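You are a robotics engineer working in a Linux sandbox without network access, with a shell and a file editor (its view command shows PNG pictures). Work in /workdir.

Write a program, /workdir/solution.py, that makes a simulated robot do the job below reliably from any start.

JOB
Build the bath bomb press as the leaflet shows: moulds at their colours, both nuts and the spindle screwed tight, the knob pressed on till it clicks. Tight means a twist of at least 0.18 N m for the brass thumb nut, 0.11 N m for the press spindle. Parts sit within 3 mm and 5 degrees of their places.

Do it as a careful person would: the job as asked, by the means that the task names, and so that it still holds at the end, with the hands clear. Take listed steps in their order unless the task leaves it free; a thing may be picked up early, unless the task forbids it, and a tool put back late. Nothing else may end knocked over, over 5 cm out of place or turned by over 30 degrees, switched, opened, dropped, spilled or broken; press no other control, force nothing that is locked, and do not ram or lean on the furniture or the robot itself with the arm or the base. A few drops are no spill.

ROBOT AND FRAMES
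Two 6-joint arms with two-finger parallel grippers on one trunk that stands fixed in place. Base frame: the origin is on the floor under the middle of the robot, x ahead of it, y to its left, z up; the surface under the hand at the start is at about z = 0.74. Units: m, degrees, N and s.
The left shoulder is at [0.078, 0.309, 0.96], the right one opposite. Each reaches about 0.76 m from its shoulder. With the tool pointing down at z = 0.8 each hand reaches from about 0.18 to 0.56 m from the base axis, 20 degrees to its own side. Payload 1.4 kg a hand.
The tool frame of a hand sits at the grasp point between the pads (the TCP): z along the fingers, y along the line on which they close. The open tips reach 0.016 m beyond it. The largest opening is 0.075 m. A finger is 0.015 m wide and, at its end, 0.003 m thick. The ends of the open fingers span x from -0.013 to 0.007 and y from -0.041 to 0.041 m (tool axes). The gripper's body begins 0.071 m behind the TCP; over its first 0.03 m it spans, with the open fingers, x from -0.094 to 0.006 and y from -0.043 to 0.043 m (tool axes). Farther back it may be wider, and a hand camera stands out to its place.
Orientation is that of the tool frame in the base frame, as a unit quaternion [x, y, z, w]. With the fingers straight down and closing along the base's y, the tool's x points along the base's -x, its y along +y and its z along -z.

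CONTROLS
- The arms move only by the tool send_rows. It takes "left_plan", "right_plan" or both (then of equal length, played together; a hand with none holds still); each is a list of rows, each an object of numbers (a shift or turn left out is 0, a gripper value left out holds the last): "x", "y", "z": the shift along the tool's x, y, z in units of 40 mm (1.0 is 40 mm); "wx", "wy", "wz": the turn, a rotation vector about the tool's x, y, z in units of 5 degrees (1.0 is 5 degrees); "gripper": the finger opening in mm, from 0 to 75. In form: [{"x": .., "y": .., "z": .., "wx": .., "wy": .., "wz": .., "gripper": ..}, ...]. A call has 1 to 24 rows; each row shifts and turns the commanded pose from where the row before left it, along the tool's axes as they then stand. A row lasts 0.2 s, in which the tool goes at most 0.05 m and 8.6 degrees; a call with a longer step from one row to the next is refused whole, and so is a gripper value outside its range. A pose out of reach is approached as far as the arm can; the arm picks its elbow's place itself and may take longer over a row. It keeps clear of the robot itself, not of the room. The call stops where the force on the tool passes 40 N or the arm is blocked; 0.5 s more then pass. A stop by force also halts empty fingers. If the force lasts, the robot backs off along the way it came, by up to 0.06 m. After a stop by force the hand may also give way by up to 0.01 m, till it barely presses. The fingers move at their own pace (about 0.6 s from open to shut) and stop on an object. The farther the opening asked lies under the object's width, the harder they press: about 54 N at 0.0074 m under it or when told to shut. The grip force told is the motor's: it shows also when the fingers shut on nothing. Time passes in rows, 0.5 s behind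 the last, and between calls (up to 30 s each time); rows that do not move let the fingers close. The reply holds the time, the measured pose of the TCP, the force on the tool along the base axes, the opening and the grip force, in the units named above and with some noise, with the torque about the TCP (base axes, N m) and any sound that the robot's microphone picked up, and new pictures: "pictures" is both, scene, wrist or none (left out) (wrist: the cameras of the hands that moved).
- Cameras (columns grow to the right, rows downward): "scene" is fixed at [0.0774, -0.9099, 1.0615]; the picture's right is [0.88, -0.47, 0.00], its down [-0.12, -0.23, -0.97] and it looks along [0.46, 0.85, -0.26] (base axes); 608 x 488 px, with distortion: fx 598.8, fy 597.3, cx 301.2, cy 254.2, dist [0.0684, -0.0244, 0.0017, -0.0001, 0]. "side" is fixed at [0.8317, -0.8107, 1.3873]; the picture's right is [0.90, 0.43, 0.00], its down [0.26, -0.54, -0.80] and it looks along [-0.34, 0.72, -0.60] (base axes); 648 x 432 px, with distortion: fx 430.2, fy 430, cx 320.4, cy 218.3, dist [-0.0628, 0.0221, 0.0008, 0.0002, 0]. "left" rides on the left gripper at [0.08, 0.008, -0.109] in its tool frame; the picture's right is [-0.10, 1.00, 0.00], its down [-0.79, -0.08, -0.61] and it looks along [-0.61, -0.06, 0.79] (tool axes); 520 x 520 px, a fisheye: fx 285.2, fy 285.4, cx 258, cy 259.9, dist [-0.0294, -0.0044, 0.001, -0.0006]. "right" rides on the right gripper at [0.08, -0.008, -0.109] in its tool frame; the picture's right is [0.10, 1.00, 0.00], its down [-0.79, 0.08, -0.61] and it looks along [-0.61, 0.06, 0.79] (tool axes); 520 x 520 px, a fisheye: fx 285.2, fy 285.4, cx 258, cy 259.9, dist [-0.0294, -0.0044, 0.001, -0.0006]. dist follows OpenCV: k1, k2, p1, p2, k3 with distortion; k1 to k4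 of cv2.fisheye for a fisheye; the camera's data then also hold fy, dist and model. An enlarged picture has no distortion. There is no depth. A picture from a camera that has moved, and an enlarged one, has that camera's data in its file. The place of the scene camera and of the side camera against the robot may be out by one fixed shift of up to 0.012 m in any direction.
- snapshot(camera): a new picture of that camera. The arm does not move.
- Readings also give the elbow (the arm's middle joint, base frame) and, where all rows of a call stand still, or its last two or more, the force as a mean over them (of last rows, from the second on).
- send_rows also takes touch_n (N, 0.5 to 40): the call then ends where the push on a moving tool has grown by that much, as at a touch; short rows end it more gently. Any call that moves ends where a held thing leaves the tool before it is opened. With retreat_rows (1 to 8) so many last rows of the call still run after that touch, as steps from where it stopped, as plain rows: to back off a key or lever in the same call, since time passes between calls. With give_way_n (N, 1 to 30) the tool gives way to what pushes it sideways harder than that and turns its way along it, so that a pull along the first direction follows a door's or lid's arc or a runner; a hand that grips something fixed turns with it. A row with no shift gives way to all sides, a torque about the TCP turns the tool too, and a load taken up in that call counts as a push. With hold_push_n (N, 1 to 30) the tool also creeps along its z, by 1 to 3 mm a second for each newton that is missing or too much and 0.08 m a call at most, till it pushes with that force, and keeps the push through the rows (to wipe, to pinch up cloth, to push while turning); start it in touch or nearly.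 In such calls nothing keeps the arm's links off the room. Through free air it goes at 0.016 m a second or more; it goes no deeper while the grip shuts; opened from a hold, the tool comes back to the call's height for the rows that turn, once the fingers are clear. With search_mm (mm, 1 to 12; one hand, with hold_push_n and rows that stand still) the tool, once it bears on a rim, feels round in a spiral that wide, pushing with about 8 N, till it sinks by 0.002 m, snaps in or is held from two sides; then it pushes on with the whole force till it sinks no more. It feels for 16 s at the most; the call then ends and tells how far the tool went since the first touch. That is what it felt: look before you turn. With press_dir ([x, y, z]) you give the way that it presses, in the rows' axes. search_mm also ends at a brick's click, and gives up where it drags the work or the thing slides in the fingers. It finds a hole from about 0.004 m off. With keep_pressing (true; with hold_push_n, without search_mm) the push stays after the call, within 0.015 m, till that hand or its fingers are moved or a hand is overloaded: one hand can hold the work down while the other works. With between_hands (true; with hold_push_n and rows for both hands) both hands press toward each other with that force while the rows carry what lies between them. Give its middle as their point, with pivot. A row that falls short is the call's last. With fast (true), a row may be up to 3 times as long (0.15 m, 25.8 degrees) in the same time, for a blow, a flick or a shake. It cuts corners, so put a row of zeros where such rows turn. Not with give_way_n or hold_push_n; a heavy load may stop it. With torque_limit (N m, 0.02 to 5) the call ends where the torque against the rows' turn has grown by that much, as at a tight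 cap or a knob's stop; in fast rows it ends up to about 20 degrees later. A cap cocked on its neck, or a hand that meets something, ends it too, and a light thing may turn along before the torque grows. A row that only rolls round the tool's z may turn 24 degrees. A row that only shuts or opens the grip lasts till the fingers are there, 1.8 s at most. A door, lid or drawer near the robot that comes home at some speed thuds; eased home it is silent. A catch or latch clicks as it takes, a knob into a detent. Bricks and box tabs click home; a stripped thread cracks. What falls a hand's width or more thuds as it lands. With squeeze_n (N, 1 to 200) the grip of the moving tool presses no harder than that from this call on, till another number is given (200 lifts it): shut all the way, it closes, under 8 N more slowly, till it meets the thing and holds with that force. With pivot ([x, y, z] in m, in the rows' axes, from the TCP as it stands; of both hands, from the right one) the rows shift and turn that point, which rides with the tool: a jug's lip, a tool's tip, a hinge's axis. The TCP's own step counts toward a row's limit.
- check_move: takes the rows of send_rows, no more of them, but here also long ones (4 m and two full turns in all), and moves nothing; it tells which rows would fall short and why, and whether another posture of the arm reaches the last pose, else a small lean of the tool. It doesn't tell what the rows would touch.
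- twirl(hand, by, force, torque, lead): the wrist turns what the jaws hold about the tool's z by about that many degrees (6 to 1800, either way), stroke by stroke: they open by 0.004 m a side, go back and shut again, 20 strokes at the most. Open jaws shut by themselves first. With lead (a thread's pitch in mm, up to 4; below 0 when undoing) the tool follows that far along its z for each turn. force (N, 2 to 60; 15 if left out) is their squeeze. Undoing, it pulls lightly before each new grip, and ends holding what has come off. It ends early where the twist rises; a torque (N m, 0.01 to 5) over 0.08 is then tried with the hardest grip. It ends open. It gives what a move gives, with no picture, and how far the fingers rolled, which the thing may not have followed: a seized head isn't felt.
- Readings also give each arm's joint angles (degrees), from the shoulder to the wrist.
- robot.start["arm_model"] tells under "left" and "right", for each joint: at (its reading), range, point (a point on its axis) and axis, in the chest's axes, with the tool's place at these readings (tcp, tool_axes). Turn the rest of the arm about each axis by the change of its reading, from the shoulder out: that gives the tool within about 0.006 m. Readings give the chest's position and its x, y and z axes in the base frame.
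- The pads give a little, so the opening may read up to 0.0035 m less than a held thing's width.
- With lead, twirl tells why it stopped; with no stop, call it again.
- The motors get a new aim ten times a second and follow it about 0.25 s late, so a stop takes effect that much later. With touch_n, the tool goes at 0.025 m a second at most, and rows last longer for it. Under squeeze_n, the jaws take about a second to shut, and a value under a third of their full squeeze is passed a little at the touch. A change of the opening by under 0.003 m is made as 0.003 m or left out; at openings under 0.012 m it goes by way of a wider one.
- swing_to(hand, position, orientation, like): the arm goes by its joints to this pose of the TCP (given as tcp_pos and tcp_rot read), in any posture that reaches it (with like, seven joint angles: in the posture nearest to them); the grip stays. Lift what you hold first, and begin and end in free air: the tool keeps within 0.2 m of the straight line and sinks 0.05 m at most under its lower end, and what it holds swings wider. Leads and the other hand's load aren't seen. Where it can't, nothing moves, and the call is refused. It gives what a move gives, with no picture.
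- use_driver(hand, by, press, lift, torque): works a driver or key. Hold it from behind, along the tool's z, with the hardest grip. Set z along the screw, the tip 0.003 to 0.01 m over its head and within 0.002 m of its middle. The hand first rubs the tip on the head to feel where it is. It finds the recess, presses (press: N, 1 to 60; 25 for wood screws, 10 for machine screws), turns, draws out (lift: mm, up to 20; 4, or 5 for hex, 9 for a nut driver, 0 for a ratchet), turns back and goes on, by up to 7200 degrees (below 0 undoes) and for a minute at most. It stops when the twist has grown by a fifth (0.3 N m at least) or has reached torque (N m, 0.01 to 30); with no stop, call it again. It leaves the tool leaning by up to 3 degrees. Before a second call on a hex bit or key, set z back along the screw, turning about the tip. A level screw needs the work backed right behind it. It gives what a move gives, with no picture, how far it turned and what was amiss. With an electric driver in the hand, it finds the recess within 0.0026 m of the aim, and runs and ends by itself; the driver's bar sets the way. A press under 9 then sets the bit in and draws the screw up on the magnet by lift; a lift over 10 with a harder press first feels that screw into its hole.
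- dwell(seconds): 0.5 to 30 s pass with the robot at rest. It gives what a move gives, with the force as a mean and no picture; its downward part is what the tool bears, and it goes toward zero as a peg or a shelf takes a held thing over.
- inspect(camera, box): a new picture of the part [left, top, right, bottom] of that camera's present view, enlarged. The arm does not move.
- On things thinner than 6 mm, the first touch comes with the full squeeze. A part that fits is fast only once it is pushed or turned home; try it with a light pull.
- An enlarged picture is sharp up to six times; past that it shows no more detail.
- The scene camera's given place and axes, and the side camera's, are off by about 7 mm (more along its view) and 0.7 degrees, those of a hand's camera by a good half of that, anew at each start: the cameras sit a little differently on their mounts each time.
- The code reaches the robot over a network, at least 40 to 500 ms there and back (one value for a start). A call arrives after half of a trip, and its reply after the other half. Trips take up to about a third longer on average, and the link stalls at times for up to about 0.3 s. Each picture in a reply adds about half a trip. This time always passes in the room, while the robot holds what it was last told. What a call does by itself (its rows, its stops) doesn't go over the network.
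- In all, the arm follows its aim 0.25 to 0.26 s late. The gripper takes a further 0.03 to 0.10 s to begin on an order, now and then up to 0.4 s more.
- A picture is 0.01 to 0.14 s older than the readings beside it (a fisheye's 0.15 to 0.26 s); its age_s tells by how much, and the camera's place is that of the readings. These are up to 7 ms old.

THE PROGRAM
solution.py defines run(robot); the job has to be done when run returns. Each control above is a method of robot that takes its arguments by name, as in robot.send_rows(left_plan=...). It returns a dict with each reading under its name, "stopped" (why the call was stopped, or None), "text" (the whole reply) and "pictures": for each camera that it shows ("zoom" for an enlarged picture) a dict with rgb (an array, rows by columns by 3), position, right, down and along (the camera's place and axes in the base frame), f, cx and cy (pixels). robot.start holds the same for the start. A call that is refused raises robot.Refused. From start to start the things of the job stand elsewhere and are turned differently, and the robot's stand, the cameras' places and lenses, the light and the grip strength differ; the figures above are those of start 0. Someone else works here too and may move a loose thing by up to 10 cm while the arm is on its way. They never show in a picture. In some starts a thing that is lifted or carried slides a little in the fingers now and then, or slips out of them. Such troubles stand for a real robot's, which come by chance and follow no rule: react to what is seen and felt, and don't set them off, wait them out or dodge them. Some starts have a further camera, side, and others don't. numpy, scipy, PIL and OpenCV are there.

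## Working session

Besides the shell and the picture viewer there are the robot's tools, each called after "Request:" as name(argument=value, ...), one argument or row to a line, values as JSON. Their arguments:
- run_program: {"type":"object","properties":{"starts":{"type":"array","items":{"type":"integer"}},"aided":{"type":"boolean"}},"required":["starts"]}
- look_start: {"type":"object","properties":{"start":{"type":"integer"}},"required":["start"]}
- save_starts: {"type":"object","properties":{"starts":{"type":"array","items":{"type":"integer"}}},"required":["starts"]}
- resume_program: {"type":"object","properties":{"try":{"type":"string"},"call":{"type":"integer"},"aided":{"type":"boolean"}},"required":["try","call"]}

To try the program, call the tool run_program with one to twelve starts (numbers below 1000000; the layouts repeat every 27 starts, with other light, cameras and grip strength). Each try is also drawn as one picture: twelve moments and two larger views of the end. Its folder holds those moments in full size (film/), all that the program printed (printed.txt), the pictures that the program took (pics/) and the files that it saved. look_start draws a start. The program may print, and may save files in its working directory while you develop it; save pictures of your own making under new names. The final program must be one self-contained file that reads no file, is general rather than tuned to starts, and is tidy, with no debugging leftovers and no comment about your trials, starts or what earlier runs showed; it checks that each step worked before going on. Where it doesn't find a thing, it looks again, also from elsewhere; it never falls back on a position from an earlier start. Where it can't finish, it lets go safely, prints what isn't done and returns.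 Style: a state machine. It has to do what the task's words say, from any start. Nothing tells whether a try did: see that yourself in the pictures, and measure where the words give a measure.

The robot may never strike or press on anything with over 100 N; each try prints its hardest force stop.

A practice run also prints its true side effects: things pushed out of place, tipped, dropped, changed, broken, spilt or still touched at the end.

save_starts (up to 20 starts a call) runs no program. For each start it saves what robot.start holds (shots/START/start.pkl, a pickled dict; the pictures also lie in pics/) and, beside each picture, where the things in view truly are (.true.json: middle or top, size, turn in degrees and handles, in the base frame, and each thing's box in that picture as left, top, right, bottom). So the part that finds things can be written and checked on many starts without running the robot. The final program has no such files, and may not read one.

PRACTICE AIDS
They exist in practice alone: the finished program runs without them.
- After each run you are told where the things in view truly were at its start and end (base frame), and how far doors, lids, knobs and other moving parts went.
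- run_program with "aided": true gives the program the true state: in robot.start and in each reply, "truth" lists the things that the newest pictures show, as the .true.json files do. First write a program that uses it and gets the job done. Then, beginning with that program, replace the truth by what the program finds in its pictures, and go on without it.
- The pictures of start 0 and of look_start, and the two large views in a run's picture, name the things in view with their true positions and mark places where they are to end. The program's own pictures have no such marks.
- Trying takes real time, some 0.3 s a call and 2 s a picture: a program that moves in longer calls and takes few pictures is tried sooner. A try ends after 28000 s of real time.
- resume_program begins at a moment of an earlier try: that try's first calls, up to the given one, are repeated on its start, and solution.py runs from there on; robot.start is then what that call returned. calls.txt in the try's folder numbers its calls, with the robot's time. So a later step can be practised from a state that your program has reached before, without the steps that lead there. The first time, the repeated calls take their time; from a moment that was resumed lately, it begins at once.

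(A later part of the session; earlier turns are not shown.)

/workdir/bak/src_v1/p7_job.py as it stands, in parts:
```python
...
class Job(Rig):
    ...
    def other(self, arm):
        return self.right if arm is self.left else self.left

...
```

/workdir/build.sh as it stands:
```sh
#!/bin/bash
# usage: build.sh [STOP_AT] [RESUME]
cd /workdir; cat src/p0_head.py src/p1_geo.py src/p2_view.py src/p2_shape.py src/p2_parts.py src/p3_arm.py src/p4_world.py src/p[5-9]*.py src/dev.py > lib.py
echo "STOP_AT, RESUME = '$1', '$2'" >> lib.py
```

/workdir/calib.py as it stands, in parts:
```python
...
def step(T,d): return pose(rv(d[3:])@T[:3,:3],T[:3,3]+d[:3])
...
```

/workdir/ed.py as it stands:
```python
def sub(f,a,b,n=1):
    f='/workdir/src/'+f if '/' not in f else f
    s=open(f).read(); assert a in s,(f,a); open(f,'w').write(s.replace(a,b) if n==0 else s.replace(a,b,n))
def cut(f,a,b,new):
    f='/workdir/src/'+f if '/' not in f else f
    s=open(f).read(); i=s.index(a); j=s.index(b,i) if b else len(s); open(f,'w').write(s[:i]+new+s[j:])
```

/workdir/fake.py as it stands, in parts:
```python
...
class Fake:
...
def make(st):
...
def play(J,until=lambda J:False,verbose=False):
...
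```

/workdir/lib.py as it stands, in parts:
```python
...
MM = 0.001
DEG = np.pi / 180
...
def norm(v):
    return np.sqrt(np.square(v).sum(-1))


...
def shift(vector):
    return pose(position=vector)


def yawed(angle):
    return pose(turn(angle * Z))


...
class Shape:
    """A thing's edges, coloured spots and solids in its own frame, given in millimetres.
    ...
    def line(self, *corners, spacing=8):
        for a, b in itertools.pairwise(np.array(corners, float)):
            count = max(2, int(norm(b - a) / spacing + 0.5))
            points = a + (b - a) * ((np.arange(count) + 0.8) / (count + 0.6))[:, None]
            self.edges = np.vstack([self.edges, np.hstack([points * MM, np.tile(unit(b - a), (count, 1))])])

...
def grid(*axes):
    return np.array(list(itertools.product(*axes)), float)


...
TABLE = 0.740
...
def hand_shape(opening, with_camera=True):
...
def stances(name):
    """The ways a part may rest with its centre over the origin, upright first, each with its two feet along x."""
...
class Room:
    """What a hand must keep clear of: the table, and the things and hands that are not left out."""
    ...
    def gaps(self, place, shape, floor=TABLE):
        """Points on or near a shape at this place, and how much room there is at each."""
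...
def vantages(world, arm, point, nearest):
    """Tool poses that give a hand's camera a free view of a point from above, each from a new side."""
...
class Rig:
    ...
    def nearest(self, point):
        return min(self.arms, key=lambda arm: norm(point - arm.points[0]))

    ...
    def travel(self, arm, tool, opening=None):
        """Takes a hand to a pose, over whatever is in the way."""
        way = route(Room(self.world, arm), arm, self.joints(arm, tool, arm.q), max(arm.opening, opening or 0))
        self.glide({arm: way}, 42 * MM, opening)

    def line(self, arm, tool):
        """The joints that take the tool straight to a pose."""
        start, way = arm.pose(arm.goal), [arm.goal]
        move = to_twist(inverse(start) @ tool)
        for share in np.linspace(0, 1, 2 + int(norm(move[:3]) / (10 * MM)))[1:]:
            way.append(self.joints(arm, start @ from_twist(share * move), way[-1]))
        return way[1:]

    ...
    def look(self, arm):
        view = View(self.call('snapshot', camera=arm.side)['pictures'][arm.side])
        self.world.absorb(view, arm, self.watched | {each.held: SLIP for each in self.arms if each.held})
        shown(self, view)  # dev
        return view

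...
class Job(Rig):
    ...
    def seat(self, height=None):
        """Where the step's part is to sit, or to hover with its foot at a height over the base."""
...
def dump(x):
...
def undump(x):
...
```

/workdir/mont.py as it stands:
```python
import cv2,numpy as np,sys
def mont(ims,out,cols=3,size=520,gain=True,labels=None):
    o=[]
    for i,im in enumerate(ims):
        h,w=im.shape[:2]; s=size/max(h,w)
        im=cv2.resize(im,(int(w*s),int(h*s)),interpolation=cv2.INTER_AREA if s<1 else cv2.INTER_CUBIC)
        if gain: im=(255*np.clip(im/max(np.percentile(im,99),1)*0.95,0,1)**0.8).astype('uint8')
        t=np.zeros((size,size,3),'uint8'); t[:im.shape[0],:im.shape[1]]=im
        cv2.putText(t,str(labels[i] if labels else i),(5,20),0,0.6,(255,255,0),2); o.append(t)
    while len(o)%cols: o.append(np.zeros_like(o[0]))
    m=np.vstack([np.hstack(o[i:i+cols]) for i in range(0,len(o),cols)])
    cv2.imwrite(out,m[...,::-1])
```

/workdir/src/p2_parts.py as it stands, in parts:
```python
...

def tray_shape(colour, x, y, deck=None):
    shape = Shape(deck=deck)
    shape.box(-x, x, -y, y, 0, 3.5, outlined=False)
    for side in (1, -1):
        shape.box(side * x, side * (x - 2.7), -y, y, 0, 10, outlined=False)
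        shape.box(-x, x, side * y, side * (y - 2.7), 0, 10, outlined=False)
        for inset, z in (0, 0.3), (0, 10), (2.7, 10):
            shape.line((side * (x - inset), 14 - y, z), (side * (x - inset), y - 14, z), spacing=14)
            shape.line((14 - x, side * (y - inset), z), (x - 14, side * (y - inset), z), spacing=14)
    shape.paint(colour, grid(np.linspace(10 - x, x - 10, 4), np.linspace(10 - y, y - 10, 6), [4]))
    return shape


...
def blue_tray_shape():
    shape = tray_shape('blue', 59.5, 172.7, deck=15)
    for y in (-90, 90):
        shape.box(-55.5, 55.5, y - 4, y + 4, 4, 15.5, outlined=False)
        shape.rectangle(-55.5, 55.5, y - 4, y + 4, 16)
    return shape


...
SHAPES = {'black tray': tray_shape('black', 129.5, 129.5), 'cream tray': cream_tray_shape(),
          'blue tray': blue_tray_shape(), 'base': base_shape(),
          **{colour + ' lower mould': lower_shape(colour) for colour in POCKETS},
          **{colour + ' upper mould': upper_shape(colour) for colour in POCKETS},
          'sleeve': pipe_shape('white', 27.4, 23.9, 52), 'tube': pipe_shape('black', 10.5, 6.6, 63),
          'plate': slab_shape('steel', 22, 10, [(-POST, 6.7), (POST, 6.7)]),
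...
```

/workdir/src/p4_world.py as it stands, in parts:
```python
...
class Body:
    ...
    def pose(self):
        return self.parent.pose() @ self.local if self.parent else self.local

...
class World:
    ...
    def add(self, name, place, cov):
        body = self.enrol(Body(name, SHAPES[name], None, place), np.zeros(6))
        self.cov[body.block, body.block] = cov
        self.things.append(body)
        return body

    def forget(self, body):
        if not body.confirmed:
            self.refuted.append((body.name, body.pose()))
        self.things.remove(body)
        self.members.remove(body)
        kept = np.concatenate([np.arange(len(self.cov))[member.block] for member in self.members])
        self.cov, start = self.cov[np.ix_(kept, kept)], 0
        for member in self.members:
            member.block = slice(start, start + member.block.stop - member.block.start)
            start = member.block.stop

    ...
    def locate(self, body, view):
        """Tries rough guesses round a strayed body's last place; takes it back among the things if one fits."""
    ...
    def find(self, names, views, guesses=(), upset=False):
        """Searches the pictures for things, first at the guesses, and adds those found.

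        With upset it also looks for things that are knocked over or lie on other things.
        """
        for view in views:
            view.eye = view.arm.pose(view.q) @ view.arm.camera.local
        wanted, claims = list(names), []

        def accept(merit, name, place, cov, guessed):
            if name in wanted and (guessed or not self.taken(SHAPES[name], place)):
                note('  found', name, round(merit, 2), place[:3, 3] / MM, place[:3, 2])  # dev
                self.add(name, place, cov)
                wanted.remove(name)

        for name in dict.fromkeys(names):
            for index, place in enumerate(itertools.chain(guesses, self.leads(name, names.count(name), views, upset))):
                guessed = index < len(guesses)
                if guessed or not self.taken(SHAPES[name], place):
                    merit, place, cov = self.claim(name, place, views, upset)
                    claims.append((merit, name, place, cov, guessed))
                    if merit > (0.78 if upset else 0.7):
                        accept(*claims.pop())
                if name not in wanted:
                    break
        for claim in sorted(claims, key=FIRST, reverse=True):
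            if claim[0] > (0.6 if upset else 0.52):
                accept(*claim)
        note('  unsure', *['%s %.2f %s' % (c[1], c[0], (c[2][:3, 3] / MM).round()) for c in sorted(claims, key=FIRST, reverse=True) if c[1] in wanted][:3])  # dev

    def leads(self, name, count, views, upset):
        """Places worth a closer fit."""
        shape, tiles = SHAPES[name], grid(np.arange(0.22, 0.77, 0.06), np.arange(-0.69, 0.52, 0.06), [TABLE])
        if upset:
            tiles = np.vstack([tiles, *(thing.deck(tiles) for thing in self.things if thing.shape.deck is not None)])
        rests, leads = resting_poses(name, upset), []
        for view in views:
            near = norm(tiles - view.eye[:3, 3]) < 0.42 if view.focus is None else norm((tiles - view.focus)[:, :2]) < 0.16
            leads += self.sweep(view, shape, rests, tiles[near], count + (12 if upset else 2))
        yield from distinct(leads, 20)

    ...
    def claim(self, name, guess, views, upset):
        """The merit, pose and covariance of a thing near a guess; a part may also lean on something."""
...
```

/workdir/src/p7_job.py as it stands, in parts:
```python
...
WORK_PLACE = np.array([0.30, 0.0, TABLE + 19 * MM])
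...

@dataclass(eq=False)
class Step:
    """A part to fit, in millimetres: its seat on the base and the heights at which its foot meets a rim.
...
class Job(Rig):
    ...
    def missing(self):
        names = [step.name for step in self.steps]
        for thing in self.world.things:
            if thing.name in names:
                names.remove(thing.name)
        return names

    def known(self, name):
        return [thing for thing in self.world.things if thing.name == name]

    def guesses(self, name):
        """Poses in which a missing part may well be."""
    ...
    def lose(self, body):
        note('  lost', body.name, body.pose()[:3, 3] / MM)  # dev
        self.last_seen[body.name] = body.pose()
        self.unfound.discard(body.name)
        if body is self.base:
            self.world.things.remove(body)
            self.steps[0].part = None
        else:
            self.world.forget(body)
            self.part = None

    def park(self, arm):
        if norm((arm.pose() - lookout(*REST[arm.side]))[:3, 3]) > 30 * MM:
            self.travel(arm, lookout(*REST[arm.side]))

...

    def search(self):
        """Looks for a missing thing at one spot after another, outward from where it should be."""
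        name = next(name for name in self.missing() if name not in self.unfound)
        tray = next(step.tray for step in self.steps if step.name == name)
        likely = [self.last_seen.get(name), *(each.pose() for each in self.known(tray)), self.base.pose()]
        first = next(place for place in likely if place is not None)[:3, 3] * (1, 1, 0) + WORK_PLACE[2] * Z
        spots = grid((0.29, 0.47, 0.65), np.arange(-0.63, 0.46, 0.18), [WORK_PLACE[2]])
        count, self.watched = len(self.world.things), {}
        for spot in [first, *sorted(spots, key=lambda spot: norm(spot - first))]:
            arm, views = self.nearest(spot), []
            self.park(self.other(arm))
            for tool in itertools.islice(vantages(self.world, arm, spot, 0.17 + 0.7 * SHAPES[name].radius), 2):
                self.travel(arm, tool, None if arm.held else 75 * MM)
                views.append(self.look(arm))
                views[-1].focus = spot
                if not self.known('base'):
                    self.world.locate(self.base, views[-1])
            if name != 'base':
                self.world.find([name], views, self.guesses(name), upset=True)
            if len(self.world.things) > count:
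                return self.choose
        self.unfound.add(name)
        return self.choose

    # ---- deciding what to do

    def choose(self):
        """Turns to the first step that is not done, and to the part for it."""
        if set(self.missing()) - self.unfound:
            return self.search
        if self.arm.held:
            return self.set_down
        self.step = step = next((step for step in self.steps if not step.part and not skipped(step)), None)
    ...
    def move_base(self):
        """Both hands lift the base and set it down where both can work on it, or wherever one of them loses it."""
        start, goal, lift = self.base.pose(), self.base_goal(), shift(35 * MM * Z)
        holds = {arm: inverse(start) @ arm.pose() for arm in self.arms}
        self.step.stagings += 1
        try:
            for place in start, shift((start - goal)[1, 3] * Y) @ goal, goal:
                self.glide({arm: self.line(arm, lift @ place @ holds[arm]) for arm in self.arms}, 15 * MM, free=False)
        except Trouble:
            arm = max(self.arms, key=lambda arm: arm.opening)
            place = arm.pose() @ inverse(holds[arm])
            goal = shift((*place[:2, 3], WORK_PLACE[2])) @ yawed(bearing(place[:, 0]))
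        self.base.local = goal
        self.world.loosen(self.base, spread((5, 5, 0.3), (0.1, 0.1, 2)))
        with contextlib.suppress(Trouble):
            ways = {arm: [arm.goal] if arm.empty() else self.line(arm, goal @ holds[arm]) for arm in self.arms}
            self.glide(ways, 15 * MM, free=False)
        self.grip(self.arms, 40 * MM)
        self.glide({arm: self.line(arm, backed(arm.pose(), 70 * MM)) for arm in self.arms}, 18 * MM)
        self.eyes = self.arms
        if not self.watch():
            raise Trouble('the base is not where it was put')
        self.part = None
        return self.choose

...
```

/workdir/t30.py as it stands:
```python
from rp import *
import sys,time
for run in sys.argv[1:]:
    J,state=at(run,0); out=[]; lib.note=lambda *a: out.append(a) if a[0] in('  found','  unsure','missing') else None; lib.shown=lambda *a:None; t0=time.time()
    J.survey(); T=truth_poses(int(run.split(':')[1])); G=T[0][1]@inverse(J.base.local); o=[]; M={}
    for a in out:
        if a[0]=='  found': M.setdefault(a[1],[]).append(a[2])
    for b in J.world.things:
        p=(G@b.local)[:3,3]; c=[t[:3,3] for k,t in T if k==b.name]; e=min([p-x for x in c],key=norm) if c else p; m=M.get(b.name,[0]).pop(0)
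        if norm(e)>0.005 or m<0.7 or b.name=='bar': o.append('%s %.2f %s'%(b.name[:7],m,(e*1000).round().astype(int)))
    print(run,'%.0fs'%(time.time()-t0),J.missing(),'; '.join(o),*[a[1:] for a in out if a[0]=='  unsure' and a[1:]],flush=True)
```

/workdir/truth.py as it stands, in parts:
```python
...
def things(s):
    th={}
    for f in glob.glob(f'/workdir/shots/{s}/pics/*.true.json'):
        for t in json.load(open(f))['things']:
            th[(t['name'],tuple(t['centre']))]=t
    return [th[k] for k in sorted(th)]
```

View /workdir/v/a.png

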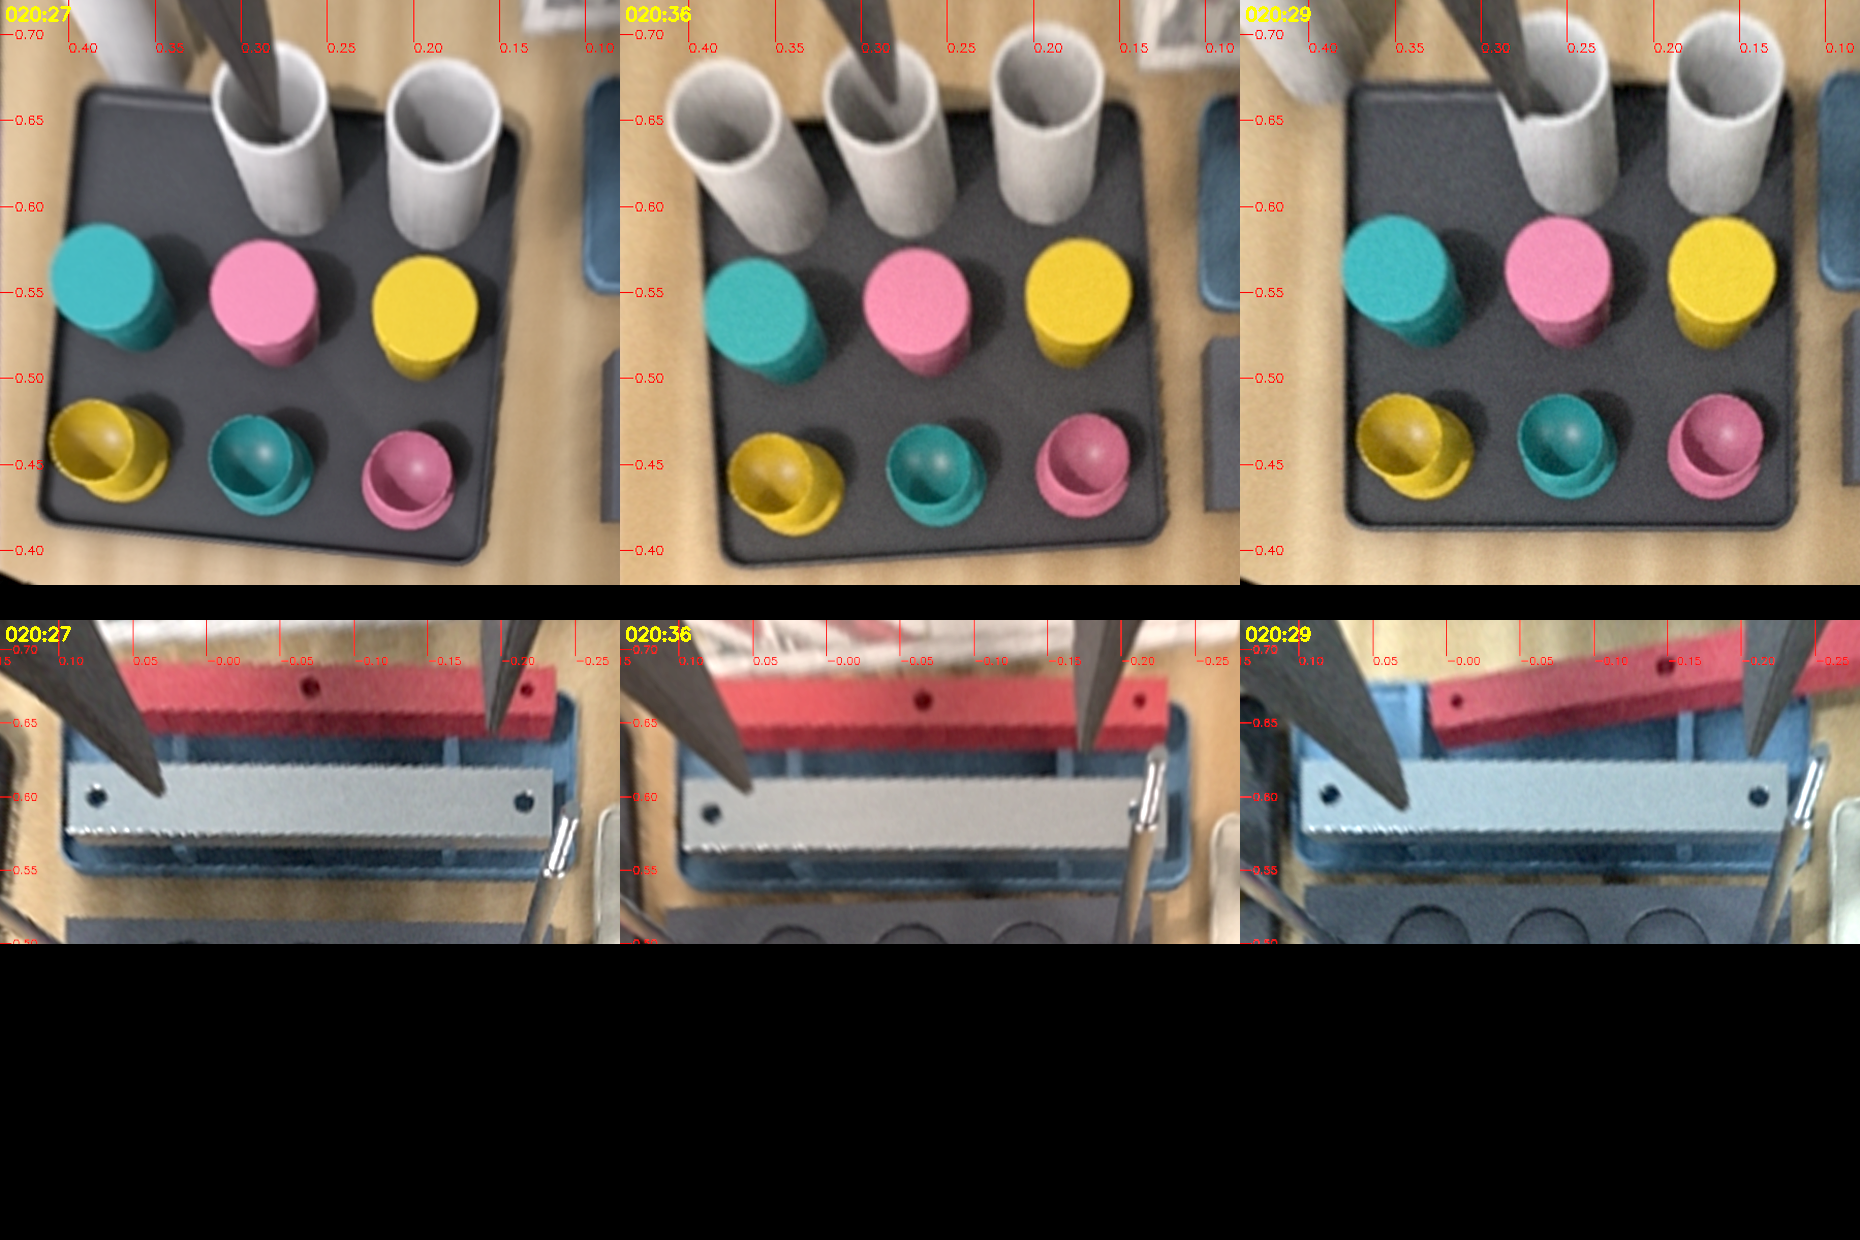

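```bash
cd /workdir; export OMP_NUM_THREADS=1; cat > /tmp/e.py <<'E'
from ed import *
sub('p2_parts.py',"""def tray_shape(colour, x, y, deck=None):
    shape = Shape(deck=deck)""","""def tray_shape(colour, x, y, **traits):
    shape = Shape(**traits)""")
sub('p2_parts.py',"tray_shape('blue', 59.5, 172.7, deck=15)","tray_shape('blue', 59.5, 172.7, deck=15, slide=30)")
sub('p2_parts.py',"shape.line((14 - x, side * (y - inset), z), (x - 14, side * (y - inset), z), spacing=14)","shape.line((14 - x, side * (y - inset), z), (x - 14, side * (y - inset), z), spacing=14 * x / y)")
sub('p4_world.py',"if claim[0] > (0.6 if upset else 0.52):","if claim[0] > (0.6 if upset else 0.52 if SHAPES[claim[1]].mass else 0.42):")
sub('p4_world.py',"view.eye[:3, 3]) < 0.42 if","view.eye[:3, 3]) < 0.49 if")
sub('p4_world.py',"""        if not body.confirmed:
            self.refuted.append((body.name, body.pose()))
        self.things.remove(body)""","""        self.things.remove(body)""")
sub('p7_job.py',"""        else:
            self.world.forget(body)
            self.part = None""","""        else:
            self.world.refuted += [] if body.confirmed else [(body.name, body.pose())]
            self.world.forget(body)
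            self.part = None""")
cut('p7_job.py',"    def search(self):","    # ---- deciding",'''    def scan(self, name, spot):
        """Looks for a thing from two sides of a spot; gives it, if it is found."""
        arm, views, count = self.nearest(spot), [], len(self.world.things)
        self.park(self.other(arm))
        for tool in itertools.islice(vantages(self.world, arm, spot, 0.17 + 0.7 * SHAPES[name].radius), 2):
            self.travel(arm, tool, None if arm.held else 75 * MM)
            views.append(self.look(arm))
            views[-1].focus = spot
            if not self.known('base'):
                self.world.locate(self.base, views[-1])
        if name != 'base':
            self.world.find([name], views, self.guesses(name), upset=True)
        return self.world.things[-1] if len(self.world.things) > count else None

    def search(self):
        """Looks for a missing thing at one spot after another, outward from where it should be.

        What it sees off to the side of a spot, it looks at again squarely.
        """
        name = next(name for name in self.missing() if name not in self.unfound)
        tray = next(step.tray for step in self.steps if step.name == name)
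        likely = [self.last_seen.get(name), *(each.pose() for each in self.known(tray)), self.base.pose()]
        first = over_table(next(place for place in likely if place is not None))
        spots = grid((0.29, 0.47, 0.65), np.arange(-0.63, 0.46, 0.18), [WORK_PLACE[2]])
        self.watched = {}
        for spot in [first, *sorted(spots, key=lambda spot: norm(spot - first))]:
            found = self.scan(name, spot)
            if found not in (None, self.base) and norm(over_table(found.pose()) - spot) > 80 * MM:
                self.world.forget(found)
                found = self.scan(name, over_table(found.pose()))
            if found:
                return self.choose
        self.unfound.add(name)
        return self.choose

''')
sub('p7_job.py',"""@dataclass(eq=False)
class Step:""","""def over_table(place):
    return np.append(place[:2, 3], WORK_PLACE[2])


@dataclass(eq=False)
class Step:""")
sub('p7_job.py',"goal = shift((*place[:2, 3], WORK_PLACE[2])) @","goal = shift(over_table(place)) @")
E
PYTHONPATH=. python /tmp/e.py; ./build.sh; (python t30.py 020:29 020:27 > /tmp/f1.txt 2>&1 &) ; python t30.py 020:51 020:36; sleep 5; cat /tmp/f1.txt
```

```text
020:51 58s [] base 0.00 [0 0 0]; bar 0.86 [ 1 -2 -3]; knob 0.92 [ 457 -463  741]; cream t 0.77 [ 518 -370  738]; blue tr 0.69 [619 -72 739]; black t 0.64 [546 250 741]; spindle 0.73 [ 539 -457  745]
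020:36 58s ['tube'] base 0.00 [0 0 0]; bar 0.92 [ 1 -1 -1]; knob 0.90 [ 469 -510  737]; cream t 0.83 [ 520 -370  739]; blue tr 0.59 [618 -71 741]; black t 0.56 [542 260 743]; spindle 0.75 [ 551 -489  739] ('tube 0.38 [400. 350. 742.]', 'tube 0.34 [ 562. -369.  745.]', 'tube 0.33 [400. 338. 742.]')
020:29 59s [] base 0.00 [0 0 0]; bar 0.84 [ 1  1 11]; knob 0.90 [ 471 -508  736]; cream t 0.83 [ 521 -369  739]; blue tr 0.64 [622 -70 739]; black t 0.58 [543 248 744]; spindle 0.77 [ 593 -440  743]
020:27 57s [] base 0.00 [0 0 0]; bar 0.95 [ 0  0 -1]; knob 0.95 [ 483 -429  741]; cream t 0.85 [ 521 -369  740]; blue tr 0.67 [617 -70 741]; black t 0.56 [533 279 742]; spindle 0.81 [ 606 -500  739]
```

```bash
cd /workdir; export OMP_NUM_THREADS=1; cat > t33.py <<'E'
# dry test: the step's part lies dropped somewhere along its way
from fake import *
import copy
st=sys.argv[1]; seed=int(sys.argv[2]); N=int(sys.argv[3]); idx=[int(a) for a in sys.argv[4:]]
rng=np.random.default_rng(seed)
J=make(st)
for i in idx:
    play(J,until=lambda J:J.steps[i-1].part is not None and J.robot.__dict__.get('state')=='tick_off')
    saved=dump(J); name=J.steps[i].name
    for n in range(N):
        K=undump(saved); K.robot=Fake(K)
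        for a in K.arms: a.hand.shape=hand_shape(a.opening)
        K.step=K.steps[i]
        parts=[p for p in K.known(name) if all(p is not s.part for s in K.steps)]; part=min(parts,key=lambda p:norm((p.pose()-K.seat())[:3,3]))
        for p in parts:
            if p is not part: p.name='x'; 
        for s in K.steps[i+1:]:
            if s.name==name: s.name='x'
        S=stances(name); k=n%len(S); room=Room(K.world,part,*K.arms); a,b=part.pose()[:3,3],K.seat()[:3,3]
        for _ in range(3000):
            p=a+(b-a)*rng.uniform()+rng.normal(size=3)*0.05; p[2]=TABLE
            yaw=rng.uniform(0,6.28) if part.shape.round else rng.normal()*0.5
            P=shift(p)@yawed(yaw)@S[k][0]
            if p[0]>0.22 and room.gaps(P,part.shape,floor=-1)[1].min()>0.002: break
        part.local=P; t0=time.time()
        try: out=play(K,until=lambda J:J.steps[i].part is not None)
        except Exception as e: out=[traceback.format_exc()[-400:]]
        print(st,name[-11:],'stance',k,'%.0f'%np.degrees(np.arccos(P[2,2].clip(-1,1))),(p[:2]*1000).round(),'yaw %.0f gap %.0f cpu %.0f'%(yaw/DEG,room.gaps(P,part.shape,floor=-1)[1].min()*1000,time.time()-t0),*[o[:60] if 'TROUB' in o else o for o in out[:12]],'OK' if K.steps[i].part else 'FAIL',flush=True)
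E
cp lib.py solution.py; mkdir -p /tmp/bg; cp lib.py fake.py tools.py mont.py t33.py /tmp/bg/; cd /tmp/bg; (setsid nohup nice -n 19 python t33.py 27 1 8 2 5 8 10 12 13 14 16 17 > /tmp/t33a.txt 2>&1 &); sleep 100; cat /tmp/t33a.txt
```

```text
bash: line 238: setsid: command not found
```

```bash
cd /tmp/bg; export OMP_NUM_THREADS=1; (nohup nice -n 19 python t33.py 27 1 8 2 5 8 10 12 13 14 16 17 > /tmp/t33a.txt 2>&1 &); sleep 75; cat /tmp/t33a.txt
```

```text
27 lower mould stance 0 0 [362. 240.] yaw 10 gap 6 cpu 3 ylo:l5 OK
27 lower mould stance 1 102 [391. 125.] yaw 94 gap 12 cpu 17 ylo:l60 (399,-20|16>0) ylo:l5 OK
27 lower mould stance 2 180 [276. 204.] yaw 261 gap 19 cpu 27 ylo:l130 (393,88|102>102) ylo:l70 (398,36|31>0) ylo:l5 OK
27 lower mould stance 0 0 [440.  74.] yaw 161 gap 30 cpu 3 ylo:l5 OK
27 lower mould stance 1 102 [387. 411.] yaw 182 gap 4 cpu 12 ylo:l70 (398,36|31>0) ylo:l5 OK
```

Request:
run_program(
  starts=[27,29,51,28],
)

```text
start 27: the program ran to its end; ended at 832 s after 464 calls; force stops 0; side effects: none; picture: runs/022_start27/film.png
truly, at the start (base frame, m): press base middle [0.469, -0.068, 0.81], turned -90.0 degrees; pink lower mould middle [0.444, 0.207, 0.759], turned -95.0 degrees; mould sleeve middle [0.701, 0.364, 0.766], turned 21.0 degrees; pink upper mould middle [0.535, 0.283, 0.762], turned -95.0 degrees; yellow lower mould middle [0.459, 0.374, 0.759], turned -95.0 degrees; mould sleeve middle [0.619, 0.275, 0.77], turned -95.0 degrees; yellow upper mould middle [0.527, 0.199, 0.762], turned -95.0 degrees; teal lower mould middle [0.451, 0.29, 0.759], turned -95.0 degrees; mould sleeve middle [0.611, 0.192, 0.77], turned -95.0 degrees; teal upper mould middle [0.542, 0.367, 0.762], turned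 -95.0 degrees; wide press plate middle [0.59, -0.07, 0.761], turned -90.0 degrees; red head bar middle [0.657, -0.07, 0.763], turned -90.0 degrees; stop tube middle [0.56, -0.3, 0.775], turned -90.0 degrees; stop tube middle [0.454, -0.524, 0.771], turned 98.0 degrees; brass thumb nut middle [0.48, -0.295, 0.751], turned -90.0 degrees; brass thumb nut middle [0.509, -0.35, 0.751], turned -150.0 degrees
truly, at the end (base frame, m): press base middle [0.298, 0.01, 0.81], turned -89.0 degrees; pink lower mould middle [0.303, 0.089, 0.769], turned -53.0 degrees; mould sleeve middle [0.302, 0.089, 0.786], turned -77.0 degrees; pink upper mould middle [0.302, 0.09, 0.804], turned -35.0 degrees; yellow lower mould middle [0.304, 0.011, 0.769], turned 130.0 degrees; mould sleeve middle [0.304, 0.012, 0.786], turned -159.0 degrees; yellow upper mould middle [0.303, 0.012, 0.804], turned -35.0 degrees; teal lower mould middle [0.305, -0.067, 0.769], turned -70.0 degrees; mould sleeve middle [0.304, -0.067, 0.786], turned -171.0 degrees; teal upper mould middle [0.304, -0.068, 0.804], turned -177.0 degrees; wide press plate middle [0.304, 0.011, 0.828], turned -89.0 degrees; red head bar middle [0.305, 0.01, 0.862], turned 91.0 degrees; stop tube middle [0.306, -0.127, 0.791], turned 105.0 degrees; stop tube middle [0.302, 0.148, 0.791], turned -159.0 degrees; brass thumb nut middle [0.48, -0.295, 0.751], turned -90.0 degrees; brass thumb nut middle [0.509, -0.35, 0.751], turned -150.0 degrees
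Not done: bar, nut, nut, spindle, knob
1969 s real, 832 s; 447 bar: the bar sticks; 448 bar: ut of reach, approached as far as the arm can; 449 bar: ut of reach, approached as far as the arm can; 450 bar: ut of reach, approached as far as the arm can; 451 bar: ut of reach, approached as far as the arm can; 452 bar: ut of reach, approached as far as the arm can; 453 bar: ut of reach, approached as far as the arm can; 454 bar: ut of reach, approached as far as the arm can; 455 bar: ut of reach, approached as far as the arm can; 456 bar: ut of reach, approached as far as the arm can; 457 bar: ut of reach, approached as far as the arm can; 458 bar: ut of reach, approached as far as the arm can

start 29: the program ran to its end; ended at 777 s after 460 calls; force stops 0; side effects: none; picture: runs/022_start29/film.png
truly, at the start (base frame, m): press base middle [0.49, -0.07, 0.81], turned -90.0 degrees; pink lower mould middle [0.461, 0.166, 0.759], turned -90.0 degrees; mould sleeve middle [0.698, 0.4, 0.766], turned -130.0 degrees; pink upper mould middle [0.545, 0.25, 0.762], turned -90.0 degrees; yellow lower mould middle [0.461, 0.334, 0.759], turned -90.0 degrees; mould sleeve middle [0.629, 0.25, 0.77], turned -90.0 degrees; yellow upper mould middle [0.545, 0.166, 0.762], turned -90.0 degrees; teal lower mould middle [0.461, 0.25, 0.759], turned -90.0 degrees; mould sleeve middle [0.629, 0.166, 0.77], turned -90.0 degrees; teal upper mould middle [0.545, 0.334, 0.762], turned -90.0 degrees; wide press plate middle [0.59, -0.07, 0.761], turned -90.0 degrees; red head bar middle [0.668, -0.147, 0.762], turned -86.0 degrees; stop tube middle [0.56, -0.3, 0.775], turned -90.0 degrees; stop tube middle [0.557, -0.492, 0.771], turned 79.0 degrees;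 brass thumb nut middle [0.48, -0.295, 0.751], turned -90.0 degrees; brass thumb nut middle [0.458, -0.383, 0.751], turned 104.0 degrees
truly, at the end (base frame, m): press base middle [0.311, -0.021, 0.81], turned -94.0 degrees; pink lower mould middle [0.321, 0.056, 0.769], turned -42.0 degrees; mould sleeve middle [0.321, 0.057, 0.786], turned 135.0 degrees; pink upper mould middle [0.321, 0.057, 0.804], turned 145.0 degrees; yellow lower mould middle [0.316, -0.021, 0.769], turned 120.0 degrees; mould sleeve middle [0.315, -0.021, 0.786], turned -139.0 degrees; yellow upper mould middle [0.315, -0.021, 0.804], turned 126.0 degrees; teal lower mould middle [0.311, -0.099, 0.769], turned -74.0 degrees; mould sleeve middle [0.311, -0.099, 0.786], turned 178.0 degrees; teal upper mould middle [0.31, -0.1, 0.804], turned 30.0 degrees; wide press plate middle [0.316, -0.022, 0.828], turned -94.0 degrees; red head bar middle [0.718, -0.141, 0.747], turned -90.0 degrees; stop tube middle [0.307, -0.158, 0.791], turned -48.0 degrees; stop tube middle [0.324, 0.116, 0.791], turned 178.0 degrees; brass thumb nut middle [0.48, -0.295, 0.751], turned -90.0 degrees; brass thumb nut middle [0.458, -0.383, 0.751], turned 104.0 degrees
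Not done: bar, nut, nut, spindle, knob
1818 s real, 777 s; 107 pink lower mould: he pink lower mould does not sit in its place; 397 bar: the right hand is held up; 415 bar: the right hand is held up; 427 bar: the right hand is held up; 445 bar: the right hand is held up; 448 bar: the bar is out of reach; 451 bar: the bar is out of reach; 454 bar: the bar is out of reach; 456 bar: the bar is out of reach; 457 bar: the bar is out of reach; 458 bar: the bar is out of reach; 459 bar: the bar is out of reach

start 51: the program ran to its end; ended at 1143 s after 722 calls; force stops 0; side effects: none; picture: runs/022_start51/film.png
truly, at the start (base frame, m): press base middle [0.45, -0.067, 0.81], turned 83.0 degrees; pink lower mould middle [0.461, 0.166, 0.759], turned -90.0 degrees; mould sleeve middle [0.677, 0.413, 0.766], turned -178.0 degrees; pink upper mould middle [0.545, 0.25, 0.762], turned -90.0 degrees; yellow lower mould middle [0.461, 0.334, 0.759], turned -90.0 degrees; mould sleeve middle [0.644, 0.245, 0.77], turned 26.0 degrees; yellow upper mould middle [0.545, 0.166, 0.762], turned -90.0 degrees; teal lower mould middle [0.461, 0.25, 0.759], turned -90.0 degrees; mould sleeve middle [0.629, 0.166, 0.77], turned -90.0 degrees; teal upper mould middle [0.481, 0.412, 0.758], turned 131.0 degrees; wide press plate middle [0.59, -0.07, 0.761], turned -90.0 degrees; red head bar middle [0.663, -0.047, 0.763], turned 93.0 degrees; stop tube middle [0.56, -0.3, 0.775], turned -90.0 degrees; stop tube middle [0.589, -0.51, 0.771], turned 22.0 degrees; brass thumb nut middle [0.48, -0.295, 0.751], turned -90.0 degrees; brass thumb nut middle [0.48, -0.355, 0.751], turned -90.0 degrees
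truly, at the end (base frame, m): press base middle [0.293, 0.0, 0.81], turned 90.0 degrees; pink lower mould middle [0.288, -0.078, 0.769], turned 36.0 degrees; mould sleeve middle [0.288, -0.078, 0.786], turned 38.0 degrees; pink upper mould middle [0.288, -0.078, 0.804], turned 39.0 degrees; yellow lower mould middle [0.288, 0.0, 0.769], turned -76.0 degrees; mould sleeve middle [0.288, 0.0, 0.786], turned -30.0 degrees; yellow upper mould middle [0.288, 0.0, 0.804], turned 127.0 degrees; teal lower mould middle [0.288, 0.077, 0.769], turned -35.0 degrees; mould sleeve middle [0.288, 0.077, 0.786], turned -176.0 degrees; teal upper mould middle [0.287, 0.076, 0.804], turned 83.0 degrees; wide press plate middle [0.287, 0.0, 0.828], turned 90.0 degrees; red head bar middle [0.288, 0.001, 0.862], turned -90.0 degrees; stop tube middle [0.287, 0.137, 0.791], turned -20.0 degrees; stop tube middle [0.288, -0.137, 0.791], turned 106.0 degrees; brass thumb nut middle [0.287, 0.137, 0.877], turned -52.0 degrees; brass thumb nut middle [0.287, -0.137, 0.877], turned 33.0 degrees
The press is built.
2777 s real, 1143 s; 318 tube: the tube does not sit in its place

start 28: the program ran to its end; ended at 1131 s after 569 calls; force stops 0; side effects: none; picture: runs/022_start28/film.png
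truly, at the start (base frame, m): press base middle [0.475, -0.128, 0.81], turned -96.0 degrees; pink lower mould middle [0.442, 0.117, 0.759], turned -89.0 degrees; mould sleeve middle [0.704, 0.197, 0.766], turned 93.0 degrees; pink upper mould middle [0.524, 0.203, 0.762], turned -89.0 degrees; yellow lower mould middle [0.438, 0.285, 0.759], turned -89.0 degrees; mould sleeve middle [0.608, 0.205, 0.77], turned -89.0 degrees; yellow upper mould middle [0.526, 0.119, 0.762], turned -89.0 degrees; teal lower mould middle [0.44, 0.201, 0.759], turned -89.0 degrees; mould sleeve middle [0.61, 0.121, 0.77], turned -89.0 degrees; teal upper mould middle [0.509, 0.356, 0.758], turned -11.0 degrees; wide press plate middle [0.59, -0.12, 0.761], turned -90.0 degrees; red head bar middle [0.696, -0.164, 0.755], turned -90.0 degrees; stop tube middle [0.56, -0.35, 0.775], turned -90.0 degrees; stop tube middle [0.618, -0.425, 0.771], turned -163.0 degrees; brass thumb nut middle [0.48, -0.345, 0.751], turned -90.0 degrees; brass thumb nut middle [0.48, -0.405, 0.751], turned -90.0 degrees
truly, at the end (base frame, m): press base middle [0.304, -0.003, 0.81], turned -89.0 degrees; pink lower mould middle [0.31, 0.075, 0.769], turned -110.0 degrees; mould sleeve middle [0.31, 0.075, 0.786], turned 67.0 degrees; pink upper mould middle [0.309, 0.076, 0.804], turned -156.0 degrees; yellow lower mould middle [0.31, -0.004, 0.769], turned -177.0 degrees; mould sleeve middle [0.309, -0.004, 0.786], turned -142.0 degrees; yellow upper mould middle [0.31, -0.005, 0.804], turned 160.0 degrees; teal lower mould middle [0.311, -0.082, 0.769], turned -57.0 degrees; mould sleeve middle [0.312, -0.081, 0.786], turned -177.0 degrees; teal upper mould middle [0.312, -0.082, 0.804], turned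 -3.0 degrees; wide press plate middle [0.31, -0.003, 0.828], turned -89.0 degrees; red head bar middle [0.413, -0.457, 0.755], turned 89.0 degrees; stop tube middle [0.312, -0.14, 0.791], turned 138.0 degrees; stop tube middle [0.309, 0.134, 0.791], turned -82.0 degrees; brass thumb nut middle [0.48, -0.345, 0.751], turned -90.0 degrees; brass thumb nut middle [0.48, -0.405, 0.751], turned -90.0 degrees
Not done: bar, nut, nut, spindle, knob
2341 s real, 1131 s; 364 plate: ut of reach, approached as far as the arm can; 385 plate: a part has slipped out of the fingers; 435 bar: the bar is not where it was; 444 bar: the bar is not where it was; 455 bar: the right hand is held up; 462 bar: the bar is not where it was; 467 bar: the bar is not where it was; 472 bar: the bar is not where it was; 485 bar: a pose is out of reach; 492 bar: the bar is not where it was
```

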